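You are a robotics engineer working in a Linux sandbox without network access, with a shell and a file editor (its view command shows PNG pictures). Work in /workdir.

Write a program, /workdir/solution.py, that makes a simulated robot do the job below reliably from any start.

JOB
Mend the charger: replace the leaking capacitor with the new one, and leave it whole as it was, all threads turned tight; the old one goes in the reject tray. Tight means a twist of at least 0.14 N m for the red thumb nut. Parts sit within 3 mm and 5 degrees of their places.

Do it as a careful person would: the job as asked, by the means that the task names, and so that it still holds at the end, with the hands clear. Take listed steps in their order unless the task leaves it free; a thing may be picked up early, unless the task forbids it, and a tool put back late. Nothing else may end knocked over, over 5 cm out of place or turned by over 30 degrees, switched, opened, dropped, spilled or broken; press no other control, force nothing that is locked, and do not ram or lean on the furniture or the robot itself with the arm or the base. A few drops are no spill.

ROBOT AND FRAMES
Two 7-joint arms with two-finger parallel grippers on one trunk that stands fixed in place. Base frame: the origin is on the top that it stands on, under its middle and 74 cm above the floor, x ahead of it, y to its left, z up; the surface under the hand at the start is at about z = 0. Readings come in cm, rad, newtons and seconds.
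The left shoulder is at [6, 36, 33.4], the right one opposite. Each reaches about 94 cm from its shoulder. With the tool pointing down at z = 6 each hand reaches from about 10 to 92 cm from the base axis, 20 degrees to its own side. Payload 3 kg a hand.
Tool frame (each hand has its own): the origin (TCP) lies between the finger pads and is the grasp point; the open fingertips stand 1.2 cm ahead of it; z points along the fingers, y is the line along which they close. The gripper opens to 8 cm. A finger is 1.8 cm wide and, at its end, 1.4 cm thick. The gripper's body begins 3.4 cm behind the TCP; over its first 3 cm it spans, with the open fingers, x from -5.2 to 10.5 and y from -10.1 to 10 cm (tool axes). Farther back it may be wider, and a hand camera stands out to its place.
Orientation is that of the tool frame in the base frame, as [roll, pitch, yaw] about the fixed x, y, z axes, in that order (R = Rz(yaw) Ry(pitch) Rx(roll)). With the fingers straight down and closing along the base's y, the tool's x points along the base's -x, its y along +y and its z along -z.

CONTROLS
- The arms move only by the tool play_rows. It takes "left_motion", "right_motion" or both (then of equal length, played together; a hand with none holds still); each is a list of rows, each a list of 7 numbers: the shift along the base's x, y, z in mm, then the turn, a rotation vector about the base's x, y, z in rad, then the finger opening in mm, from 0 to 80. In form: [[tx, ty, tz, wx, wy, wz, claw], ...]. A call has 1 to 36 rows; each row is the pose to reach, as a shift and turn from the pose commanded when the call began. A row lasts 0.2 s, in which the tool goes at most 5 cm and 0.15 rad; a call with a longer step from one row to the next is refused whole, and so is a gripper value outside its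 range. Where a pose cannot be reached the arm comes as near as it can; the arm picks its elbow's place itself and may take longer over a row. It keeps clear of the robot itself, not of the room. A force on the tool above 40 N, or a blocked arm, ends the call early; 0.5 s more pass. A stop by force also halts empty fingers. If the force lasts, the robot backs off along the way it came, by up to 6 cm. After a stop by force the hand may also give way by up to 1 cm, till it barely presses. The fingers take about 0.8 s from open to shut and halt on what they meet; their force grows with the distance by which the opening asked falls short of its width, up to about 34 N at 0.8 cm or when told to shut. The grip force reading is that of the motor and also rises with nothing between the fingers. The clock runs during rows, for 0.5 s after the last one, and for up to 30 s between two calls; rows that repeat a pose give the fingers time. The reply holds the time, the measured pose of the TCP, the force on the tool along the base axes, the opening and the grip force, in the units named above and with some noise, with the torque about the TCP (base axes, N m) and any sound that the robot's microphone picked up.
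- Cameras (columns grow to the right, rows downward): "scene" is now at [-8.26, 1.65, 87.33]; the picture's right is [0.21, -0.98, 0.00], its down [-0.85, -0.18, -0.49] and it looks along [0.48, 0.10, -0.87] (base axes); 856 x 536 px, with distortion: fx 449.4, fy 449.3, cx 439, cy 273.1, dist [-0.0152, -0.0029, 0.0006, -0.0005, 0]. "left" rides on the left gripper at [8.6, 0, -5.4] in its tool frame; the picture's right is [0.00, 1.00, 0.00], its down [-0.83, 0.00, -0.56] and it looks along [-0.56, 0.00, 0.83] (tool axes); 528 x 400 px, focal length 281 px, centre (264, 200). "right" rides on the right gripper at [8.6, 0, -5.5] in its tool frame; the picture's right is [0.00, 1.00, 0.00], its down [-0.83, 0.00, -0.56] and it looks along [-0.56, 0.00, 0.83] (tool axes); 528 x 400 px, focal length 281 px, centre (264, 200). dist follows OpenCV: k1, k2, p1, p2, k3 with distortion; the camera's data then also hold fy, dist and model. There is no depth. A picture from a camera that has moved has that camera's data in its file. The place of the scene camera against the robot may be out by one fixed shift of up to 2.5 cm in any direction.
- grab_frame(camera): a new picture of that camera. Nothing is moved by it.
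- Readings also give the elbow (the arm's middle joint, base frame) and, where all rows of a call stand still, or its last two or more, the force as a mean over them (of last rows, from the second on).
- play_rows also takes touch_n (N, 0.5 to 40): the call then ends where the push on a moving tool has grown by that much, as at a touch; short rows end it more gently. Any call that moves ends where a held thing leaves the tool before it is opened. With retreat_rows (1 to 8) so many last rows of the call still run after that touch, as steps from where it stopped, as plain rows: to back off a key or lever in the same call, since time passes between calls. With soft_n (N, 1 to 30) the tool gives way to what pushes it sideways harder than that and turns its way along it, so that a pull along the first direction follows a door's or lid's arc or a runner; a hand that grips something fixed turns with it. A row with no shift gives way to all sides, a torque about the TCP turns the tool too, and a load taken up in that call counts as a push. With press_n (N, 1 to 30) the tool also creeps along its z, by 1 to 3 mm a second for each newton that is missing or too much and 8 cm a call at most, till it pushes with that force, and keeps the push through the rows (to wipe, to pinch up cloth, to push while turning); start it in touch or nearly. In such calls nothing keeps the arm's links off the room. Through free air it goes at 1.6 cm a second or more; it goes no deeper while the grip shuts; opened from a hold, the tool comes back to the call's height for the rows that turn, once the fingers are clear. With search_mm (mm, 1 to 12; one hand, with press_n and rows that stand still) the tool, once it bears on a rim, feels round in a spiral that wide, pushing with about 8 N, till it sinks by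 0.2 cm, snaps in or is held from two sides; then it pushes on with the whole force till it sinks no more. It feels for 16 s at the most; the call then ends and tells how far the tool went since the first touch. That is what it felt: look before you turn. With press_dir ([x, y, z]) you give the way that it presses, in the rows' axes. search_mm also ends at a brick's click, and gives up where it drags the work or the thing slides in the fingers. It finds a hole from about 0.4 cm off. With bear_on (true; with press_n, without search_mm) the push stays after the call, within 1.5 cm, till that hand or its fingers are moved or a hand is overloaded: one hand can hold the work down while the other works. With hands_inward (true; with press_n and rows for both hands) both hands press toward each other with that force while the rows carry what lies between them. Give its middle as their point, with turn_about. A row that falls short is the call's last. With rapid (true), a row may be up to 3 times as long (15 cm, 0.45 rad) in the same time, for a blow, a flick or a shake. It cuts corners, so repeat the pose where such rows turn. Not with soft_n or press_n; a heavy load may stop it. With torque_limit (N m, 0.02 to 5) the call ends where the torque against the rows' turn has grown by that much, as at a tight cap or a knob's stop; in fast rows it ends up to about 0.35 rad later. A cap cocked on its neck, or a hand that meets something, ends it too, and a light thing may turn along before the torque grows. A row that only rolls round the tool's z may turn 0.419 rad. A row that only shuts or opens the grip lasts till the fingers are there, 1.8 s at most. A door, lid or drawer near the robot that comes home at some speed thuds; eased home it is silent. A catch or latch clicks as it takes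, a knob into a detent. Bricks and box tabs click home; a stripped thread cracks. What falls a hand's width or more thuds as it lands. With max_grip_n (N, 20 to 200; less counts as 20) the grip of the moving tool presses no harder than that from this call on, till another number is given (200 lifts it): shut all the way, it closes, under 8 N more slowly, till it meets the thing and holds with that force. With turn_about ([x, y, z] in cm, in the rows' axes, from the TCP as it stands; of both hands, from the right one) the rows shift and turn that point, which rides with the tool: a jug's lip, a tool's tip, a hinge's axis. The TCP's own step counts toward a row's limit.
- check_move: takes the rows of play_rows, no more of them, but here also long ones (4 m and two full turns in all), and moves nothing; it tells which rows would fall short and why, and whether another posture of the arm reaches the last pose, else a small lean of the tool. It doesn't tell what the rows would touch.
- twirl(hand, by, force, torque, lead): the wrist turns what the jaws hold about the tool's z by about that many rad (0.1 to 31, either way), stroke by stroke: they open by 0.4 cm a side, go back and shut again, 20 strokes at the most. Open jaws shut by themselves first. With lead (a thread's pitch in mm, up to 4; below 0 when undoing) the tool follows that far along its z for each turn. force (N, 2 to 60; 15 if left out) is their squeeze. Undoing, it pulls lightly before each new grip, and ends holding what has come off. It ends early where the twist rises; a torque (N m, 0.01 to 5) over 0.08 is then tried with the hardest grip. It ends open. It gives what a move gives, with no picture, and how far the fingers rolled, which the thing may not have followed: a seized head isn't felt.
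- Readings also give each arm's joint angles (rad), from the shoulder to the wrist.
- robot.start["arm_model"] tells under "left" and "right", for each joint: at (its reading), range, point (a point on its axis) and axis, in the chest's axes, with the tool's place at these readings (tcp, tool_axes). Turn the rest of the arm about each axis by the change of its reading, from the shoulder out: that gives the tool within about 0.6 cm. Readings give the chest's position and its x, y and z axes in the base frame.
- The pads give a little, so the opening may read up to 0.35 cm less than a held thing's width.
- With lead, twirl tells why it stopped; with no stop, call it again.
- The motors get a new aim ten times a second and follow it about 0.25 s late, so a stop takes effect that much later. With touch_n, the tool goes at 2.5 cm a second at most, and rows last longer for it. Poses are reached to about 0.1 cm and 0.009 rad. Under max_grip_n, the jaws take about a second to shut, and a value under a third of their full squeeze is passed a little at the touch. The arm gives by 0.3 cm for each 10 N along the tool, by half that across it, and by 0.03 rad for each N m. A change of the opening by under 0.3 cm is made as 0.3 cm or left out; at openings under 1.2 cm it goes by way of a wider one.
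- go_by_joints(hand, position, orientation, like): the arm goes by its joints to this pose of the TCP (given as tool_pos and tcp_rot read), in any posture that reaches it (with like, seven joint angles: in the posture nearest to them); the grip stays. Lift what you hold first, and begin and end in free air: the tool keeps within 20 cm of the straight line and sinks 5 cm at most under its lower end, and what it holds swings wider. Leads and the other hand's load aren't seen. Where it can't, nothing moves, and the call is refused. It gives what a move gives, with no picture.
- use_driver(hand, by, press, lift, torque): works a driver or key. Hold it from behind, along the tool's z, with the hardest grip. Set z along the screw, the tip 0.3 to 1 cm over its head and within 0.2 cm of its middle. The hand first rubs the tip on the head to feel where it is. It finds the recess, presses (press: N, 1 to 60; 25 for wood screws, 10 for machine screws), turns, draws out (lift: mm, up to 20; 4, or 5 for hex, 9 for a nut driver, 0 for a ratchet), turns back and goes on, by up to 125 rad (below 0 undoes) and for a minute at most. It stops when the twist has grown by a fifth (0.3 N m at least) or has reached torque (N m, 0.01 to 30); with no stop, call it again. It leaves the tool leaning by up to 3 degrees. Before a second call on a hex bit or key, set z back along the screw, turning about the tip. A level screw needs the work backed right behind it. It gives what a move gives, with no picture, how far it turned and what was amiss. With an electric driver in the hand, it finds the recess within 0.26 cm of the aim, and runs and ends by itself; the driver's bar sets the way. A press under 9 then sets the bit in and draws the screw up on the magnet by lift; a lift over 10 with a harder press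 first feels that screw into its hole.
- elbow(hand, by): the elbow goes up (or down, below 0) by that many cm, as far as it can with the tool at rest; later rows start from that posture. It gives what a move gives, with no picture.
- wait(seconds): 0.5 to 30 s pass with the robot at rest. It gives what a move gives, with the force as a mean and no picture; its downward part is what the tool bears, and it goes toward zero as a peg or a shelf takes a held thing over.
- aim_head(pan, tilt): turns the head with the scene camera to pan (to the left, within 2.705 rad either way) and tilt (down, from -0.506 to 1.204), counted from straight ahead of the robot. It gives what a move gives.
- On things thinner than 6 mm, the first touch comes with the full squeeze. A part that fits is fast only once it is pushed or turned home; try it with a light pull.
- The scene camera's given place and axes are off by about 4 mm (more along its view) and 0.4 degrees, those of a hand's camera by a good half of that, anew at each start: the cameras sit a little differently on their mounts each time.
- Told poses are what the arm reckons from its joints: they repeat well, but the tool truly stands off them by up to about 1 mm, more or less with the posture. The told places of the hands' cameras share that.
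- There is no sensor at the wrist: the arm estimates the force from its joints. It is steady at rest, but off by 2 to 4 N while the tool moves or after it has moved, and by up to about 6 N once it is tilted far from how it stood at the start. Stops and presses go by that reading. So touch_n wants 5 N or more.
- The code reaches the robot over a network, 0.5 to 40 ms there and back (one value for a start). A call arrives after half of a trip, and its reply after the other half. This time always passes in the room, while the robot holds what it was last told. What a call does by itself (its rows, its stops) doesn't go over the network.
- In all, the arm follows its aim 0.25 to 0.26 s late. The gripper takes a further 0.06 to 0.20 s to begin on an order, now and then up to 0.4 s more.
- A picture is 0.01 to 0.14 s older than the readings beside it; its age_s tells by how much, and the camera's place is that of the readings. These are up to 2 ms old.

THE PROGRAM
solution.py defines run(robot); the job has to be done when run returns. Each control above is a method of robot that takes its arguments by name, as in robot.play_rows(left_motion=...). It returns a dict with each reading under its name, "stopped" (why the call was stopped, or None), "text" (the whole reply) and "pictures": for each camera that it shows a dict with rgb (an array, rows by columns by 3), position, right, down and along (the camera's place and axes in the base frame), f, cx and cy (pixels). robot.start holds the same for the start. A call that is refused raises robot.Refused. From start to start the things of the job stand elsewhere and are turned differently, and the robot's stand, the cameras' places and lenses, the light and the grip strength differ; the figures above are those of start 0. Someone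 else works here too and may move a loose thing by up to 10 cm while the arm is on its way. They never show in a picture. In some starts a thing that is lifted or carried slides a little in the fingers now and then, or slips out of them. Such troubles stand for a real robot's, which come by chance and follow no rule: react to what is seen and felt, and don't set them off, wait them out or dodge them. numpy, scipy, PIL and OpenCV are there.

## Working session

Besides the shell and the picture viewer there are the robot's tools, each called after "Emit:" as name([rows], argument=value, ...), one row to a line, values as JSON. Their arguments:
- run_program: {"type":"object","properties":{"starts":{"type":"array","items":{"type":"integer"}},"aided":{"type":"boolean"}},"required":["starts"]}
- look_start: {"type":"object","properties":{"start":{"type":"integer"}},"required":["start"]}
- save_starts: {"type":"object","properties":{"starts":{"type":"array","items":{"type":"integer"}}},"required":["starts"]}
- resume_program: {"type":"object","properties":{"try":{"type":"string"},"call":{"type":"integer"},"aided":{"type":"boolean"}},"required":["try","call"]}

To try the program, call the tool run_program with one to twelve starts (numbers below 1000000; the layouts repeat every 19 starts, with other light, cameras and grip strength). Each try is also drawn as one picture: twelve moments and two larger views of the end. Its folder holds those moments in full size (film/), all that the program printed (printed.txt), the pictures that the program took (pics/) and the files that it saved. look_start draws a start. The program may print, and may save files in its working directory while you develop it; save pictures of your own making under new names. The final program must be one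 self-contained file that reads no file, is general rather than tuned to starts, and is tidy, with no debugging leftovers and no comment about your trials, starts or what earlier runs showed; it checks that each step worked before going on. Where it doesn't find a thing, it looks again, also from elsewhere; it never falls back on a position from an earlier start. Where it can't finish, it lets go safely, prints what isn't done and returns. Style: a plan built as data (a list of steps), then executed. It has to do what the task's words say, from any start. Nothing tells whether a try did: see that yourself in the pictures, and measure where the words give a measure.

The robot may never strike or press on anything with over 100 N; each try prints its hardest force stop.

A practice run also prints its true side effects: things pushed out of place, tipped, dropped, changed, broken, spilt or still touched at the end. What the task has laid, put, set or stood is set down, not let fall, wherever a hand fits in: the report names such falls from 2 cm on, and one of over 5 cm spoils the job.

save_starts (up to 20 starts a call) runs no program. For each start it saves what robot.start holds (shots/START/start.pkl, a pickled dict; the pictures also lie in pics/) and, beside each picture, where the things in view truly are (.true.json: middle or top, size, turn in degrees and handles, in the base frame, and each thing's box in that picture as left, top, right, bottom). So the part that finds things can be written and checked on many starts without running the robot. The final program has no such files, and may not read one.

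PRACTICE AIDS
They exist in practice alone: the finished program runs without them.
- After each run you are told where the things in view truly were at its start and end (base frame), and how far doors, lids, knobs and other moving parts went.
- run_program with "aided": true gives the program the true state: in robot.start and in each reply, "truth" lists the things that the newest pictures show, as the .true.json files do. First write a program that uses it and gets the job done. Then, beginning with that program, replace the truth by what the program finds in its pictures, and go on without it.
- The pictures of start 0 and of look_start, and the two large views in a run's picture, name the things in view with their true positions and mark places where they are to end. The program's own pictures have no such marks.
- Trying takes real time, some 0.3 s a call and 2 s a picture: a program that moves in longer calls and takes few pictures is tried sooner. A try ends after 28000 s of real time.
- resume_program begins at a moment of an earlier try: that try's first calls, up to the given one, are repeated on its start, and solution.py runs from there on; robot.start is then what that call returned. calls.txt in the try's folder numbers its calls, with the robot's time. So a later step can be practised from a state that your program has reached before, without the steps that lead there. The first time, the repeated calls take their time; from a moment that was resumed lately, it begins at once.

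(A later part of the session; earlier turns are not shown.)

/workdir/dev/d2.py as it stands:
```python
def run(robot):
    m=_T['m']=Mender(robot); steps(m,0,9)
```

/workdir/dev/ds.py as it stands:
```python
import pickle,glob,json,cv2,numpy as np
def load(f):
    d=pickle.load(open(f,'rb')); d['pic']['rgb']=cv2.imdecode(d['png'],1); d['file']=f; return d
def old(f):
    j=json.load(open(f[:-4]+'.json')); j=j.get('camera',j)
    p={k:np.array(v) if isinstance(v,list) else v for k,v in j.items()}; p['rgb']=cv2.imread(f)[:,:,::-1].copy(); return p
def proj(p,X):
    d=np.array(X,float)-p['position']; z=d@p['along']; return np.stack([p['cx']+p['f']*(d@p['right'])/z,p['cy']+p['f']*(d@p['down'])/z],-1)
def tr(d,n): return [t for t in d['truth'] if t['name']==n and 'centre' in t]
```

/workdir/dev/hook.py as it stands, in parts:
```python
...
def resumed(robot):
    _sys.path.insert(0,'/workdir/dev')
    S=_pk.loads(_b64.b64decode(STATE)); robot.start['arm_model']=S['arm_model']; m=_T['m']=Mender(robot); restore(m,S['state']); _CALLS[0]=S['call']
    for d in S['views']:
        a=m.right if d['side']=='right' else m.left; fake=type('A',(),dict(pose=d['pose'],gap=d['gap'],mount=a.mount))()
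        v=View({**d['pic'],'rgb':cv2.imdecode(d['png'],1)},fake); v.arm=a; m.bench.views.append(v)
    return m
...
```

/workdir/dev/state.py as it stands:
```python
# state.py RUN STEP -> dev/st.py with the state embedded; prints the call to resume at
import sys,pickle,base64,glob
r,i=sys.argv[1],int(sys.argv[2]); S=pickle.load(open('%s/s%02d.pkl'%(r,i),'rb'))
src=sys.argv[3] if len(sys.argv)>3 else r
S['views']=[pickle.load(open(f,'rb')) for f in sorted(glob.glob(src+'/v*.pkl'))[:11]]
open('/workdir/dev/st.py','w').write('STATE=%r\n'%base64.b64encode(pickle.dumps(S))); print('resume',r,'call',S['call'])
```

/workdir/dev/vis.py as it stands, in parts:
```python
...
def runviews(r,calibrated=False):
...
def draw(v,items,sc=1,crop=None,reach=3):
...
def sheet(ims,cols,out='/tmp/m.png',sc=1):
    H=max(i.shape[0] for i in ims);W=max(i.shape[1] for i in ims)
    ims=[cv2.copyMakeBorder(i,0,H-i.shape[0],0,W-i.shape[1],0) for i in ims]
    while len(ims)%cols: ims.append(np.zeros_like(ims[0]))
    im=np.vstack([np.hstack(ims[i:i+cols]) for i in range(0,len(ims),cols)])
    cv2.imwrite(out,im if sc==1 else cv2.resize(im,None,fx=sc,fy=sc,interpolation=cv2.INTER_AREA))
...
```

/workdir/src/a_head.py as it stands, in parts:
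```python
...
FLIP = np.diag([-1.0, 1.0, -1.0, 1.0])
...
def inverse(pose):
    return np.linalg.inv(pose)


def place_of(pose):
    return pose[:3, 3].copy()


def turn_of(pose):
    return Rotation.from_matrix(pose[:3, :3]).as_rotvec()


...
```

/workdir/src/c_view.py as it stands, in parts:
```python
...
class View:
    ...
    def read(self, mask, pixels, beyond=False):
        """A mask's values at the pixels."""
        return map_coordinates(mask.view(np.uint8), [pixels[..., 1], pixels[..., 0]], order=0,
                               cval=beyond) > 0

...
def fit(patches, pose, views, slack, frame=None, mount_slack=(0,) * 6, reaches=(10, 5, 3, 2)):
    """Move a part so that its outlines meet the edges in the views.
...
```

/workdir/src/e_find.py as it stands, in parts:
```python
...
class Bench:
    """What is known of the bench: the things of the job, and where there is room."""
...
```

```bash
cd /workdir
cut -c1-200 runs/019_start0/printed.txt | grep -v '^ ' | head -40; grep -E "take|gauge|find" runs/019_start2/printed.txt | cut -c1-150 | head -14
```

```text
[0 0s] STEP 0 look over the bench j [ 0.5 -0.1  0.1  0.6]
[9 17s] STEP 1 measure the camera's mount j [ 0.7 -0.7  0.2 -2.2]
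[11 23s]    find charger [35.77 14.81  5.6 ] yaw90.0 tilt0.0 err[-0.23 -0.19 -0.  ] true yaw-90.0 tilt0
[23 41s] STEP 2 undo the first thumb nut j [ 0.6  0.3  0.5 -0.4]
[25 44s]    find charger [35.97 14.94  5.6 ] yaw89.8 tilt0.0 err[-0.03 -0.06  0.  ] true yaw-90.0 tilt0
[31 52s]    take hold[-0.04  0.02  1.45] rot[-0.   0.1 -0.1] gap2.11
[32 115s]    twirl z11.94 F [0.8, 0.1, -0.3] gap 3.44 fingers rolled: -16.057 | strokes: 6
[36 187s]    twirl z12.20 F [-1.1, -0.1, -0.6] gap 3.33 fingers rolled: -16.057 | strokes: 6
[40 256s]    twirl z12.84 F [-1.1, -0.5, -1.6] gap 2.11 fingers rolled: -16.057 | strokes: 6 | stopped: it has come off its thread and is still held
[45 264s]    gauge hold[-0.05  0.01  1.65] rot[-0.1 -0.7  0. ] [18.07  5.91 17.02] yaw89.9 tilt0.9 err[-0.03  0.01 -0.08] true yaw-80.0 tilt1
[48 270s]    play_rows z1.60 F [-2.0, 1.3, 0.2] gap 2.08 stopped in row 8 (right hand): the force on the tool changed by as much as was asked; the commanded pose now l
[50 272s] STEP 3 undo the second thumb nut j [0.7 0.4 0.5 0.2]
[52 276s]    find charger [35.97 14.88  5.6 ] yaw89.9 tilt0.0 err[ 0.07 -0.02  0.  ] true yaw-90.0 tilt0
[57 283s]    take hold[-0.02 -0.07  1.45] rot[ 0.  -0.1  0.1] gap2.11
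[58 346s]    twirl z11.91 F [0.1, -0.4, -0.5] gap 3.44 fingers rolled: -16.057 | strokes: 6
[62 417s]    twirl z12.20 F [-0.9, 0.9, 0.5] gap 3.34 fingers rolled: -16.057 | strokes: 6
[66 472s]    twirl z12.83 F [-1.4, 1.1, -1.3] gap 2.06 fingers rolled: -12.915 | strokes: 5 | stopped: it has come off its thread and is still held
[71 482s]    gauge hold[-0.03 -0.01  1.7 ] rot[ 0.1 -0.2  0. ] [18.02 -4.07 17.02] yaw89.8 tilt0.1 err[ 0.02  0.13 -0.08] true yaw105.0 tilt1
[74 488s]    play_rows z1.59 F [-0.1, 0.8, 1.1] gap 2.02 stopped in row 7 (right hand): the force on the tool changed by as much as was asked; the commanded pose now l
[76 490s] STEP 4 lift off the guard j [0.8 0.2 0.3 0.1]
[78 493s]    find charger [35.92 14.93  5.6 ] yaw90.1 tilt0.0 err[0.02 0.03 0.  ] true yaw-90.0 tilt0
[85 502s]    take hold[ 0.05 -0.02  1.69] rot[-0.2 -0.  -0.1] gap5.47
[90 509s]    gauge hold[0.09 0.01 1.71] rot[0.  0.2 0.1] [13.93 17.9  17.15] yaw90.2 tilt0.3 err[-0.07 -0.   -0.05] true yaw-90.0 tilt0
[93 515s]    play_rows z1.63 F [-1.2, 2.7, 0.2] gap 5.47 stopped in row 9 (right hand): the force on the tool changed by as much as was asked; the commanded pose now l
[95 518s] STEP 5 lift off the first sleeve j [0.7 0.7 0.7 0.4]
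[96 519s]    play_rows z17.07 F [-0.8, 1.1, -0.3] gap 7.96 right hand out of reach, approached as far as the arm can: row 4 (row 4: the arm would meet the other arm; sho
Traceback (most recent call last):
<run_path>.Trouble: the right hand cannot reach [36. 10. 18.]
[11 21s]    find charger [36.02 15.2   5.6 ] yaw90.0 tilt0.0 err[0.02 0.2  0.  ] true yaw-90.0 tilt0
[25 42s]    find charger [36.11 15.1   5.6 ] yaw89.8 tilt0.0 err[0.11 0.1  0.  ] true yaw-90.0 tilt0
[32 52s]    take hold[-0.   -0.07  1.48] rot[ 0.2 -0.   0. ] gap2.09
[46 263s]    gauge hold[-0.17 -0.08  1.85] rot[ 0.2  0.1 -0. ] [22.13  2.16 16.84] yaw90.0 tilt0.3 err[ 0.13  0.16 -0.06] true yaw-112.0 tilt0
[53 274s]    find charger [36.11 15.11  5.6 ] yaw89.6 tilt0.0 err[0.11 0.11 0.  ] true yaw-90.0 tilt0
[57 280s]    take hold[ 0.01 -0.15  1.44] rot[-0.2  0.   0.1] gap2.09
[69 476s]    gauge hold[-0.2  -0.09  1.68] rot[-0.1 -0.2 -0. ] [27.9   0.15 16.99] yaw90.0 tilt0.3 err[ 0.1   0.15 -0.01] true yaw97.0 tilt0
[76 488s]    find charger [36.1  15.26  5.6 ] yaw88.9 tilt0.0 err[0.1  0.16 0.  ] true yaw-91.0 tilt0
[81 495s]    take hold[-0.03 -0.03  1.63] rot[-0.1  0.1 -0.2] gap5.47
[87 501s]    gauge hold[ 0.01 -0.04  1.62] rot[-0.2  0.2 -0.1] [11.98 16.02 17.19] yaw60.4 tilt0.2 err[ 0.08  0.12 -0.11] true yaw-119.0 tilt0
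[94 513s]    find charger [36.09 15.23  5.6 ] yaw89.0 tilt0.0 err[0.09 0.13 0.  ] true yaw-91.0 tilt0
[99 520s]    take hold[-0.03 -0.03  2.7 ] rot[-0.2 -0.2  0.2] gap1.44
[104 526s]    gauge hold[ 0.   -0.1   2.74] rot[-0.4 -0.5  0. ] [18.14 -4.07 16.89] yaw90.1 tilt0.6 err[ 0.14  0.13 -0.01] true yaw-90.0 tilt0
[111 538s]    find charger [36.12 15.24  5.6 ] yaw89.0 tilt0.0 err[ 0.12  0.14 -0.  ] true yaw-91.0 tilt0
```

```bash
cd /workdir && cat >> dev/vis.py <<'E'
def benchof(v):
    "Bench as the program knew it when the picture was taken"
    b=Bench(); th={'charger':b.charger,'reject tray':b.tray,**b.parts}; s=v.d['state']
    class A(Arm):
        pose=v.tool
        def __init__(s): pass
    arm=A(); by={**th,'left':arm,'right':arm,None:None}
    for k,(c,o) in s['things'].items(): th[k].carrier,th[k].offset=by[c],o
    b.th=th; b.held=[p for k,p in th.items() if s['things'][k][0]==v.d['side']]; return b
E
cat > /tmp/t.py <<'E'
exec(open('/workdir/dev/vis.py').read())
ims=[]
for r in ('019_start0','019_start2','019_start16'):
    vs=runviews('runs/'+r,True); print(r,vs[0].arm.mount[:3],np.degrees(vs[0].arm.mount[3:]))
    for v in vs:
        if v.d['tag'].startswith('gauge'):
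            p=benchof(v).held[0]; f=fit(p.kind.patches,p.pose,[v],(.5,.5,.5,.01,.15,.01),v.tool,reaches=(14,8,4,2)); h=inverse(v.tool)@f.pose
            print('  ',p.name,'%.2f'%f.support,place_of(h),np.degrees(turn_of(FLIP@h)))
            if p.name in('first nut','first sleeve'): ims.append(draw(v,[(p.kind.patches,f.pose)],3,(400,400)))
sheet(ims,4)
E
python3 /tmp/t.py
```

```text
019_start0 [-0.23  0.09  0.35] [ 0.03 -0.15  0.11]
   first nut 0.90 [-0.06  0.    1.66] [-0.05 -0.9   0.  ]
   second nut 0.92 [-0.04  0.01  1.7 ] [ 0.02 -0.23  0.  ]
   guard 0.84 [0.09 0.01 1.71] [-0.09  0.17  0.09]
019_start2 [ 0.07 -0.11  0.17] [ 0.04 -0.18 -0.04]
   first nut 0.90 [-0.19 -0.08  1.86] [ 0.23 -0.04  0.  ]
   second nut 0.90 [-0.18 -0.08  1.68] [-0.21 -0.12 -0.  ]
   guard 0.96 [ 0.01 -0.04  1.62] [-0.18  0.18 -0.08]
   first sleeve 0.93 [ 0.   -0.11  2.74] [-0.2  -0.58  0.  ]
   second sleeve 0.87 [ 0.06 -0.09  2.72] [-0.06 -0.27  0.  ]
   board 0.72 [ 0.07 -0.09  1.81] [ 0.05 -0.04 -0.14]
019_start16 [ 0.13 -0.08  0.47] [-0.04 -0.44  0.2 ]
   first nut 0.87 [-0.14 -0.16  1.74] [-0.11 -0.53  0.  ]
   second nut 0.91 [-0.2  -0.12  1.55] [-0.04 -0.81 -0.  ]
```

View /tmp/m.png

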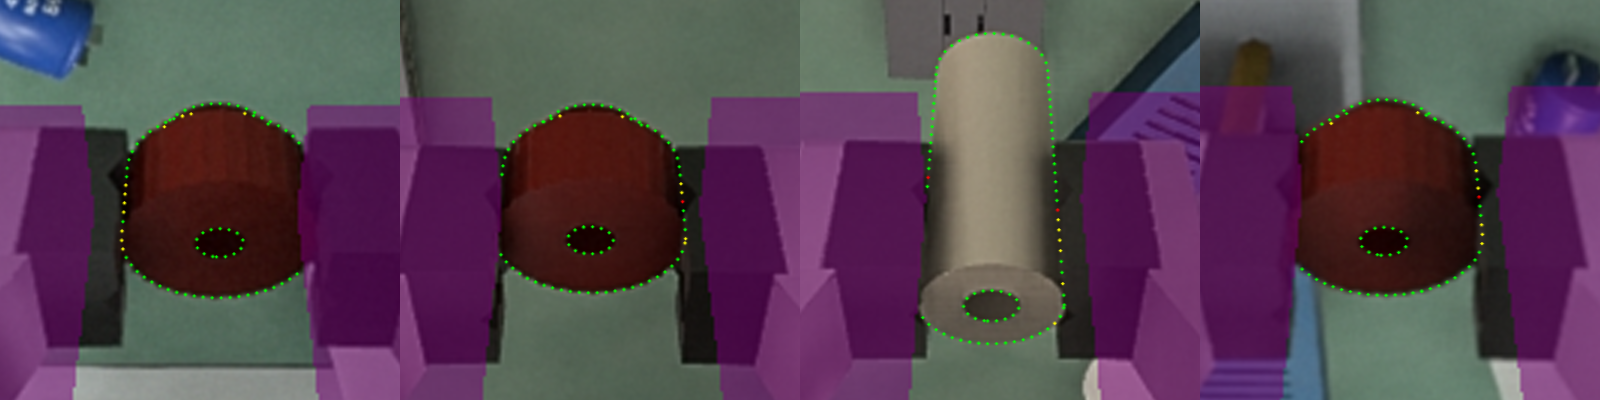

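```bash
cd /workdir && cat build.sh && wc -l src/*.py dev/*.py && cat src/a_head.py src/b_arm.py
```

```text
#!/bin/bash
# build.sh -> clean solution; build.sh x.py ... -> with dev hook and extra files
cd /workdir
if [ $# = 0 ]; then cat src/*.py > solution.py; else (cat src/*.py dev/hook.py; for f in "$@"; do cat dev/$f; done) > solution.py; fi
python3 -m py_compile solution.py
   86 src/a_head.py
  147 src/b_arm.py
  210 src/c_view.py
  128 src/d_parts.py
  137 src/e_find.py
  354 src/f_work.py
   25 src/g_plan.py
   14 dev/d1.py
    2 dev/d2.py
    9 dev/ds.py
   22 dev/e1.py
   15 dev/e2.py
   23 dev/e3.py
   16 dev/e4.py
   23 dev/e5.py
   67 dev/hook.py
  114 dev/lib0.py
   16 dev/mont.py
    6 dev/state.py
   82 dev/vis.py
 1496 total
"""Mend the charger: swap the leaking capacitor for the new one and close it up again.

The right hand does the work. The left hand takes the new capacitor off the bench and passes
it over end first, so that the right hand holds it upright. Everything is found with the hand
cameras, by fitting the outlines of the parts to the pictures.

Lengths are in cm and angles in rad. A pose is a 4 x 4 matrix in the base frame.
"""
import itertools
import math
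from collections import namedtuple

import cv2
import numpy as np
from scipy.ndimage import distance_transform_edt, map_coordinates
from scipy.optimize import least_squares
from scipy.spatial.transform import Rotation


class Trouble(Exception):
    """Something did not work; the step may be tried again."""


# ---------------------------------------------------------------- poses

deg = math.radians
FLIP = np.diag([-1.0, 1.0, -1.0, 1.0])


def shift(x=0.0, y=0.0, z=0.0):
    pose = np.eye(4)
    pose[:3, 3] = x, y, z
    return pose


def turn(x=0.0, y=0.0, z=0.0):
    """The turn by a rotation vector."""
    pose = np.eye(4)
    pose[:3, :3] = Rotation.from_rotvec([x, y, z]).as_matrix()
    return pose


def nudge(step):
    """The pose of a shift (first three numbers) and a turn (last three)."""
    return shift(*step[:3]) @ turn(*step[3:])


def inverse(pose):
    return np.linalg.inv(pose)


def place_of(pose):
    return pose[:3, 3].copy()


def turn_of(pose):
    return Rotation.from_matrix(pose[:3, :3]).as_rotvec()


def yaw_of(pose):
    return math.atan2(pose[1, 0], pose[0, 0])


def carry(pose, points):
    return np.asarray(points, float) @ pose[:3, :3].T + pose[:3, 3]


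def level(x, y, z, yaw):
    return shift(x, y, z) @ turn(z=yaw)


def at_height(pose, z):
    return shift(z=z - pose[2, 3]) @ pose


def apart(a, b):
    """Distance and angle between two poses."""
    return np.linalg.norm(a[:3, 3] - b[:3, 3]), np.linalg.norm(turn_of(a @ inverse(b)))


def unit(vector):
    return vector / np.maximum(np.linalg.norm(vector, axis=-1, keepdims=True), 1e-9)


def wrap(angle, period=2 * math.pi):
    return (angle + period / 2) % period - period / 2


# ---------------------------------------------------------------- arms

TRAVEL = 18.0       # height of the tool at which whatever it carries clears the charger


class Station:
    """The robot and its newest readings."""

    def __init__(self, robot):
        self.robot, self.readings = robot, robot.start

    def call(self, control, **arguments):
        try:
            reply = getattr(self.robot, control)(**arguments)
        except self.robot.Refused as refusal:
            raise Trouble(f"{control} was refused: {refusal}") from refusal
        self.readings = {**self.readings, **reply}
        return reply


class Arm:
    """One arm with its gripper and its camera."""

    def __init__(self, station, side, rest):
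        model = station.readings["arm_model"][side]
        self.station, self.side, self.rest = station, side, rest
        self.shoulder = np.add(model["point"][0], station.readings["chest position"])
        self.outward = math.copysign(1.0, self.shoulder[1])
        self.roll_middle = np.mean(model["range"][6])
        self.opening = min(8.0, self.gap)
        self.mount = np.zeros(6)    # how the camera truly sits against its told place
        self.white = None           # the mat's colour as this camera sees it
        self.load = None            # the part in the fingers

    def read(self, name):
        return np.array(self.station.readings[f"{self.side}_{name}"], float)

    @property
    def pose(self):
        pose = shift(*self.read("tool_pos"))
        pose[:3, :3] = Rotation.from_euler("xyz", self.read("tcp_rot")).as_matrix()
        return pose

    @property
    def gap(self):
        return float(self.read("finger_gap"))

    def look(self):
        picture = self.station.call("grab_frame", camera=self.side)["pictures"][self.side]
        if self.white is None:
            self.white = mat_colour(picture["rgb"])
        return View(picture, self)

    def bearing(self, pose):
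        """The direction from the shoulder to the wrist of this tool pose."""
        wrist = carry(pose, [0, 0, -21]) - self.shoulder
        return math.atan2(wrist[1], wrist[0])

    def roll_at(self, pose):
        """The last joint's angle from its middle, with the tool pointing down at this pose."""
        return wrap(self.bearing(pose) - yaw_of(pose @ FLIP) + self.outward * self.roll_middle)

    def covers(self, pose):
        """Whether a pose with the tool pointing down lies well inside the arm's range."""
        x, y, _ = place_of(pose)
        own, other = (math.hypot(x - self.shoulder[0], y - side * self.shoulder[1]) for side in (1, -1))
        return 30 < own < 76 and other > 18 and abs(self.roll_at(pose)) < 2.4

    def path(self, goals, stride):
        """Poses for rows through the goals, rolling the way that the wrist has room."""
        start, poses = self.pose, []
        roll = -self.outward * (self.read("joint angles")[6] - self.roll_middle)
        for goal in goals:
            axis = np.cross(start[:3, 2], goal[:3, 2])
            lean = math.atan2(np.linalg.norm(axis), start[:3, 2] @ goal[:3, 2])
            leaning = unit(axis) * lean
            twist = yaw_of(inverse(turn(*leaning) @ start) @ goal)
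            roll += self.bearing(goal) - self.bearing(start)
            twist = wrap(roll + twist) - roll
            roll += twist
            way = place_of(goal) - place_of(start)
            count = math.ceil(max(np.linalg.norm(way) / stride, (lean + abs(twist)) / 0.14, 1))
            for part in np.r_[np.arange(1, count + 1) / count, 1.0]:
                pose = turn(*(leaning * part)) @ start @ turn(z=twist * part)
                pose[:3, 3] = place_of(start) + way * part
                poses.append(pose)
            start = goal
        return poses

    def row(self, origin, pose):
        step = 10 * (place_of(pose) - place_of(origin))
        return [float(v) for v in (*step, *turn_of(pose @ inverse(origin)), 10 * self.opening)]

    def play(self, rows, **options):
        return self.station.call("play_rows", **{f"{self.side}_motion": rows}, **options)

    def move(self, *goals, stride=3.5, touch=None):
        """Go through the goals in straight lines. With touch, tell whether something was met."""
        origin, poses = self.pose, self.path(goals, stride)
        options = {"touch_n": touch} if touch else {}
        for first in range(0, len(poses), 36):
            batch = poses[first:first + 36]
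            reply = self.play([self.row(origin, pose) for pose in batch], **options)
            if reply["stopped"] and touch:
                return True
            if reply["stopped"]:
                raise Trouble(f"the {self.side} hand was stopped: {reply['stopped']}")
            distance, angle = apart(self.pose, batch[-1])
            if "out of reach" in reply["text"] and (distance > 0.5 or angle > 0.05):
                raise Trouble(f"the {self.side} hand cannot reach {place_of(batch[-1]).round()}")
            origin = batch[-1]
        return False

    def route(self, goal):
        """The way up, across and down to a goal."""
        start = self.pose
        height = max(TRAVEL, start[2, 3], goal[2, 3])
        corners = [at_height(pose, height) for pose in (start, goal) if pose[2, 3] < height - 0.5]
        return (*corners, goal)

    def fly(self, goal):
        self.move(*self.route(goal))

    def settle(self, goal):
        """Go to a goal nearby and take up what the joints' friction leaves of the move."""
        for _ in range(3):
            self.move(goal, stride=1.5)
            distance, angle = apart(self.pose, goal)
            if distance < 0.07 and angle < 0.008:
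                return

    def can_reach(self, goal):
        origin, poses = self.pose, self.path(self.route(goal), 3.5)
        picked = np.linspace(0, len(poses) - 1, min(len(poses), 24)).round().astype(int)
        rows = [self.row(origin, poses[i]) for i in picked]
        return "fall short" not in self.station.call("check_move", **{f"{self.side}_motion": rows})["text"]

    def grip(self, opening):
        """Set the opening and tell the gap that results."""
        self.opening = opening
        self.play([self.row(np.eye(4), np.eye(4))] * 2)
        return self.gap

    def twirl(self, by, **options):
        return self.station.call("twirl", hand=self.side, by=by, **options)
```

```bash
cd /workdir && cat src/c_view.py src/d_parts.py
```

```text
# ---------------------------------------------------------------- pictures

# Hue (degrees), saturation and lightness of each material, in log colour ratios against the mat.
COLOURS = {
    "mat": ((-165, -118), (0.14, 0.40), (-1.5, 1.0)),
    "green": ((-165, -115), (0.45, 9.0), (-2.0, 1.0)),
    "red": ((-24, 20), (0.40, 9.0), (-2.0, 1.5)),
    "orange": ((-55, -24), (0.40, 9.0), (-1.5, 1.5)),
    "beige": ((-115, -30), (0.04, 0.35), (-0.9, 1.5)),
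    "steel blue": ((130, 175), (0.15, 0.65), (-1.5, 1.0)),
    "blue": ((95, 142), (0.50, 9.0), (-2.0, 1.0)),
    "grey": ((-180, 180), (0.0, 0.10), (-0.9, 1.0)),
    "white": ((-180, 180), (0.0, 0.22), (0.05, 3.0)),
    "dark": ((-180, 180), (0.0, 0.45), (-9.0, -0.6)),
}
CONTRASTS = {"darker": -1, "lighter": 1}
MAT_TINT = np.array([-0.19, -0.15])


def tints(rgb):
    """Log red and log blue over green, and log brightness."""
    smooth = cv2.GaussianBlur(rgb.astype(np.float32), (0, 0), 1.0) + 4
    return np.log(np.dstack([smooth[..., 0] / smooth[..., 1], smooth[..., 2] / smooth[..., 1],
                             smooth.mean(axis=2)]))


def mat_colour(rgb):
    """The commonest greenish colour in a picture, which serves as the white balance."""
    values = tints(rgb).reshape(-1, 3)
    values = values[(values[:, 0] + values[:, 1] < -0.18) & (values[:, 2] > 3.2)]
    centre = np.median(values, axis=0)
    for radius in (0.15, 0.08, 0.05):
        centre = np.median(values[np.linalg.norm(values[:, :2] - centre[:2], axis=1) < radius], axis=0)
    return centre


def hull_of(pixels):
    return cv2.convexHull(pixels.astype(np.float32), returnPoints=False)[:, 0]


class View:
    """A picture of a hand camera, with the pose that it was taken from."""

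    def __init__(self, picture, arm):
        self.arm, self.tool, self.gap = arm, arm.pose, arm.gap
        self.rgb = picture["rgb"]
        self.smooth = cv2.GaussianBlur(self.rgb.astype(np.float32), (0, 0), 0.7)
        self.focal, self.centre = picture["f"], np.array([picture["cx"], picture["cy"]]) - 0.5
        self.told = shift(*picture["position"])
        axes = np.array([picture[name] for name in ("right", "down", "along")]).T
        self.told[:3, :3] = Rotation.from_matrix(axes).as_matrix()
        self.masks = {}
        self.hidden = self.cover([carry(self.tool, finger) for finger in fingers(self.gap)])

    def ignoring(self, part):
        """This view without the pixels that a part covers."""
        grown = cv2.dilate(self.cover(part.solids).view(np.uint8), np.ones((15, 15), np.uint8))
        self.hidden = self.hidden | (grown > 0)
        return self

    @property
    def camera(self):
        return self.told @ nudge(self.arm.mount)

    def project(self, points, camera=None):
        """Pixels of points in the base frame; those behind the camera land far outside."""
        local = carry(inverse(self.camera if camera is None else camera), points)
        return self.centre + self.focal * local[..., :2] / np.maximum(local[..., 2:], 0.01)

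    def at_level(self, pixel, z):
        """The point at height z that a pixel shows."""
        camera = self.camera
        ray = camera[:3, :3] @ np.r_[(pixel - self.centre) / self.focal, 1.0]
        return place_of(camera) + ray * (z - camera[2, 3]) / min(ray[2], -1e-3)

    def cover(self, solids):
        """The mask of the pixels that these convex solids cover."""
        mask = np.zeros(self.rgb.shape[:2], np.uint8)
        for corners in solids:
            pixels = np.clip(self.project(corners), -5000, 5000)
            cv2.fillConvexPoly(mask, (8 * pixels[hull_of(pixels)]).round().astype(np.int32), 1, shift=3)
        return mask > 0

    def mask(self, colour):
        """The pixels of a material."""
        if not self.masks:
            tint = tints(self.rgb) - self.arm.white
            red, blue = tint[..., 0] + MAT_TINT[0], tint[..., 1] + MAT_TINT[1]
            values = np.degrees(np.arctan2(blue, red)), np.hypot(red, blue), tint[..., 2]
            for name, ranges in COLOURS.items():
                self.masks[name] = np.all([(low <= value) & (value <= high)
                                           for value, (low, high) in zip(values, ranges)], axis=0)
        return self.masks[colour]

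    def read(self, mask, pixels, beyond=False):
        """A mask's values at the pixels."""
        return map_coordinates(mask.view(np.uint8), [pixels[..., 1], pixels[..., 0]], order=0,
                               cval=beyond) > 0

    def shows_mat_behind(self, points):
        return self.read(self.mask("mat") & ~self.hidden, self.project(points))

    def edges(self, pixels, normals, inside, outside, reach):
        """How far along each normal the one material gives way to the other; NaN where it does not."""
        steps = np.arange(-reach - 3, reach + 3.1, 0.5)
        line = pixels[:, None] + steps[None, :, None] * normals[:, None]
        colour = cv2.remap(self.smooth, line.astype(np.float32), None, cv2.INTER_CUBIC)
        slope = np.linalg.norm(np.gradient(colour, 0.5, axis=1), axis=2)
        if inside in CONTRASTS:
            fits = CONTRASTS[inside] * (colour[:, 3:-9, 0] - colour[:, 9:-3, 0]) > 8
        else:
            within = self.read(self.mask(inside), line)
            beyond = self.read(self.mask(outside), line) if outside else ~within
            fits = (within[:, :-12] | within[:, 2:-10]) & (beyond[:, 12:] | beyond[:, 10:-2])
        fits &= ~self.read(self.hidden, line[:, 8:-4], beyond=True)
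        before, peak, after = slope[:, 5:-7], slope[:, 6:-6], slope[:, 7:-5]
        merit = peak * fits * (peak >= before) * (peak > after) / (1 + (steps[6:-6] / reach) ** 2)
        best = np.arange(len(pixels)), merit.argmax(axis=1)
        bend = np.minimum(before[best] + after[best] - 2 * peak[best], -1e-6)
        offset = steps[6:-6][best[1]] + 0.25 * (before[best] - after[best]) / bend
        return np.where(merit[best] > 1.0, offset, np.nan)


# ---------------------------------------------------------------- fitting outlines

Patch = namedtuple("Patch", "corners colour around", defaults=(None, None))


def outline(view, patches, pose):
    """For each patch, points on its visible outline (part frame), their pixels and outward normals.

    Patches are convex and listed from the bottom up. A flat one shows only from above.
    """
    eye = carry(inverse(pose), place_of(view.camera))
    shown = [patch for patch in patches if np.ptp(patch.corners[:, 2]) > 0 or eye[2] > patch.corners[0, 2]]
    rims = []
    for patch in shown:
        pixels = np.clip(view.project(carry(pose, patch.corners)), -5000, 5000)
        order = hull_of(pixels)
        rims.append((patch.corners[np.r_[order, order[0]]], pixels[np.r_[order, order[0]]]))
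    for index, (patch, (corners, rim)) in enumerate(zip(shown, rims)):
        sides = np.diff(rim, axis=0)
        run = np.r_[0, np.cumsum(np.linalg.norm(sides, axis=1))]
        along = np.interp(np.arange(1.0, run[-1], 3.0), run, np.arange(len(run)))
        side, part = along.astype(int), (along % 1)[:, None]
        points = corners[side] * (1 - part) + corners[side + 1] * part
        pixels = view.project(carry(pose, points))
        normals = unit(sides[side] @ [[0, -1], [1, 0]])
        keep = ~view.read(view.hidden, pixels + normals, beyond=True)
        for other, (_, cover) in enumerate(rims):
            if other > index or (other < index and shown[other].colour == patch.colour):
                edge = np.diff(cover, axis=0) @ [[0, -1], [1, 0]]
                probe = pixels + 2 * normals
                keep &= (probe @ edge.T > (cover[:-1] * edge).sum(axis=1)).any(axis=1)
        if patch.colour and keep.any():
            yield patch, points[keep], pixels[keep], normals[keep]


Fit = namedtuple("Fit", "pose support mount")


def fit(patches, pose, views, slack, frame=None, mount_slack=(0,) * 6, reaches=(10, 5, 3, 2)):
    """Move a part so that its outlines meet the edges in the views.

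    slack holds how far it may plausibly shift and turn along the axes of the frame (its own, if
    none is given), mount_slack the same for the camera on its mount. The support is the share of
    the outline that was found in place. A view may be paired with the pose of whatever carries
    the part in it.
    """
    frame = pose if frame is None else frame
    views = [view if isinstance(view, tuple) else (view, np.eye(4)) for view in views]
    scale = np.r_[slack, mount_slack].astype(float)
    free = scale > 0
    mount = views[0][0].arm.mount

    def unpack(values):
        step = np.zeros(12)
        step[free] = values * scale[free]
        return frame @ nudge(step[:6]) @ inverse(frame) @ pose, mount + step[6:]

    def misses(values, matches):
        moved, sitting = unpack(values)
        return np.concatenate([
            ((view.project(carry(carrier @ moved, points), view.told @ nudge(sitting)) - edge)
             * normals).sum(axis=1) for view, carrier, points, edge, normals in matches])

    values, support = np.zeros(free.sum()), 0.0
    for reach in reaches:
        moved, views[0][0].arm.mount = unpack(values)
        matches, total = [], 0
        for view, carrier in views:
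            for patch, points, pixels, normals in outline(view, patches, carrier @ moved):
                offsets = view.edges(pixels, normals, patch.colour, patch.around, reach)
                good = np.isfinite(offsets)
                total += len(points)
                matches.append((view, carrier, points[good],
                                (pixels + offsets[:, None] * normals)[good], normals[good]))
        views[0][0].arm.mount = mount
        if sum(len(match[2]) for match in matches) < 8:
            return Fit(pose, 0.0, mount)

        def cost(values):
            miss = misses(values, matches)
            return np.r_[miss / np.sqrt(1 + (4 * miss / reach) ** 2) / 1.5, values]
        values = least_squares(cost, values, diff_step=None, max_nfev=12, xtol=1e-4).x
        support = (np.abs(misses(values, matches)) < 1.2).sum() / total
    moved, sitting = unpack(values)
    return Fit(moved, support, sitting)


# ---------------------------------------------------------------- the parts

def box(x, y, z):
    """The corners of a box with these ranges; a single number is a half width."""
    ranges = [(-span, span) if np.isscalar(span) else span for span in (x, y, z)]
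    return np.unique(np.array(list(itertools.product(*ranges)), float), axis=0)


def drum(radius, *heights, x=0.0):
    """The corners of an upright cylinder, or with one height of a disc."""
    angles = np.linspace(0, 2 * math.pi, 40, endpoint=False)
    return np.array([(x + radius * math.cos(a), radius * math.sin(a), z) for z in heights for a in angles])


def fingers(gap):
    """The solids of both fingers in the tool frame."""
    half = gap / 2
    tip = box(1.0, (half + 0.3, half + 1.7), (-1.6, 1.3))
    link = np.vstack([box(1.1, (half + 0.6, half + 2.0), (-0.5, -0.5)),
                      box(1.8, (half + 2.0, half + 6.5), (-4.5, -4.5))])
    return [solid * [1, side, 1] for solid in (tip, link) for side in (-1, 1)]


def hand_points(opening):
    """Points on the underside of the hand in the tool frame, with some room to spare."""
    def grid(xs, ys, z):
        return [(x, y, z) for x in xs for y in ys]
    half = opening / 2
    return np.array(
        [point for side in (-1, 1) for out, z in ((0.0, 1.2), (1.0, 1.2), (1.9, 1.0), (3.0, -1.0), (4.5, -2.2))
         for point in grid((-1.2, 0, 1.2), [side * (half + out)], z)]
        + grid((-2.4, -1.2, 0, 1.2, 2.4), np.linspace(-10.6, 10.6, 19), -3.0)
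        + grid((-5.6, -4.6, -3.6), (-2, -1, 0, 1, 2), -4.1)
        + grid(np.linspace(7.2, 11.8, 5), (-1.9, -0.9, 0, 0.9, 1.9), -4.5))


# A part's frame has its origin in the middle of its foot, z up and x along its length. The
# charger's lies on the bench under the socket, with x along the line of the studs.
STUD, STUD_TOP, SOCKET_TOP = 5.8, 11.3, 2.45
UPRIGHT = np.eye(4)

Kind = namedtuple("Kind", "patches mark period rests grip width opening", defaults=(None,) * 3)
Kind.__doc__ = """The shape of a part and how it is handled.

mark: the colour by which it is spotted, and the patch that has it. period: the turn about z after
which it looks the same (0 if round). rests: the poses in which it can lie on the bench. grip: the
height of the grasp point above its foot. width, opening: the fingers' gap on it and before that.
"""


def on_its_side(radius, length):
    return shift(z=radius) @ turn(y=deg(90)) @ shift(z=-length / 2)


NUT = Kind(
    [Patch(drum(0.71, 0, 0.45), "red"), Patch(drum(1.08, 0.45, 1.36), "red"), Patch(drum(0.26, 1.37), "darker")],
    ("red", 1), 0, [UPRIGHT], grip=1.45, width=2.1, opening=4.0)
GUARD = Kind(
    [Patch(box(7.4, sides, (0, 1.6)), "steel blue") for sides in ((-2.74, -2.54), (2.54, 2.74))]
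    + [Patch(box(7.4, 2.74, (1.45, 1.6)), "steel blue")],
    ("steel blue", 2), math.pi, [UPRIGHT], grip=1.65, width=5.45, opening=8.0)
SLEEVE = Kind(
    [Patch(drum(0.75, 0, 3.2), "beige"), Patch(drum(0.285, 3.21), "darker")],
    ("beige", 0), 0, [UPRIGHT, on_its_side(0.75, 3.2)], grip=2.7, width=1.43, opening=3.6)
BOARD = Kind(
    [Patch(box(7.19, 2.39, (0, 0.16)), "green")]
    + [Patch(drum(0.9, 0.17, x=x), "beige", "green") for x in (-STUD, STUD)]
    + [Patch(box((-3.79, -2.97), 1.32, (0.16, 1.16)), "red"), Patch(box(2.04, 1.49, (0.16, 2.41)), "darker")],
    ("green", 0), 2 * math.pi, [UPRIGHT], grip=1.8, width=2.95, opening=5.0)
BLADES = [Patch(box(0.3, (y - 0.06, y + 0.06), (-0.7, 0)), "lighter") for y in (-0.6, 0.6)]
NEW_CAPACITOR = Kind(
    [Patch(drum(1.45, 0, 3.95), "blue")] + BLADES,
    ("blue", 0), math.pi, [on_its_side(1.5, 4.0)], grip=3.6, width=2.87, opening=5.0)
OLD_CAPACITOR = NEW_CAPACITOR._replace(patches=[Patch(drum(1.45, 0, 3.95), "orange")], mark=("orange", 0))
TRAY = Kind([Patch(box(5.5, 4.5, (0, 2.8)), "orange", "mat")], ("orange", 0), math.pi, [UPRIGHT])
CHARGER = Kind(
    [Patch(box(8.45, (-10.14, 3.72), (0, 1.48)), "grey", "mat"),
     Patch(box(1.5, 1.5, (SOCKET_TOP, SOCKET_TOP)), "lighter"),
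     Patch(box((-7.6, -5.4), (-9.2, -5.8), (1.5, 3.2))),
     Patch(box(2.4, (-9.9, -5.1), (2.5, 6.0))),
     Patch(box(3.9, (-8.7, -6.3), (1.5, 7.17))),
     Patch(box(2.47, (-8.31, -6.64), (7.18, 7.18)), "lighter")]
    + [Patch(drum(0.45, 1.5, 6.7, x=x)) for x in (-STUD, STUD)]
    + [Patch(drum(0.25, 6.7, STUD_TOP, x=x)) for x in (-STUD, STUD)],
    ("white", 5), 2 * math.pi, [UPRIGHT])

# What the charger is made of, from the bottom up, and where each part sits on it.
STACK = {
    "old capacitor": (OLD_CAPACITOR, shift(z=SOCKET_TOP)),
    "new capacitor": (NEW_CAPACITOR, shift(z=SOCKET_TOP)),
    "board": (BOARD, shift(z=6.7)),
    "first sleeve": (SLEEVE, shift(-STUD, 0, 6.86)),
    "second sleeve": (SLEEVE, shift(STUD, 0, 6.86)),
    "guard": (GUARD, shift(z=8.6)),
    "first nut": (NUT, shift(-STUD, 0, 10.23)),
    "second nut": (NUT, shift(STUD, 0, 10.23)),
}


class Part:
    """A thing of the job and what is known of where it is.

    It rides on a carrier (the charger or an arm) or else lies on the bench. offset is its pose on
    the carrier or on the bench, and None while that is not known.
    """

    def __init__(self, name, kind, seat=None):
        self.name, self.kind, self.seat = name, kind, seat
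        self.carrier, self.offset = None, None

    @property
    def pose(self):
        return self.offset if self.carrier is None else self.carrier.pose @ self.offset

    @property
    def solids(self):
        return [carry(self.pose, patch.corners) for patch in self.kind.patches]

    @property
    def middle(self):
        corners = np.vstack(self.solids)
        return (corners.min(axis=0) + corners.max(axis=0)) / 2

    def rides_on(self, carrier, pose):
        self.carrier = carrier
        self.offset = pose if carrier is None else inverse(carrier.pose) @ pose
```

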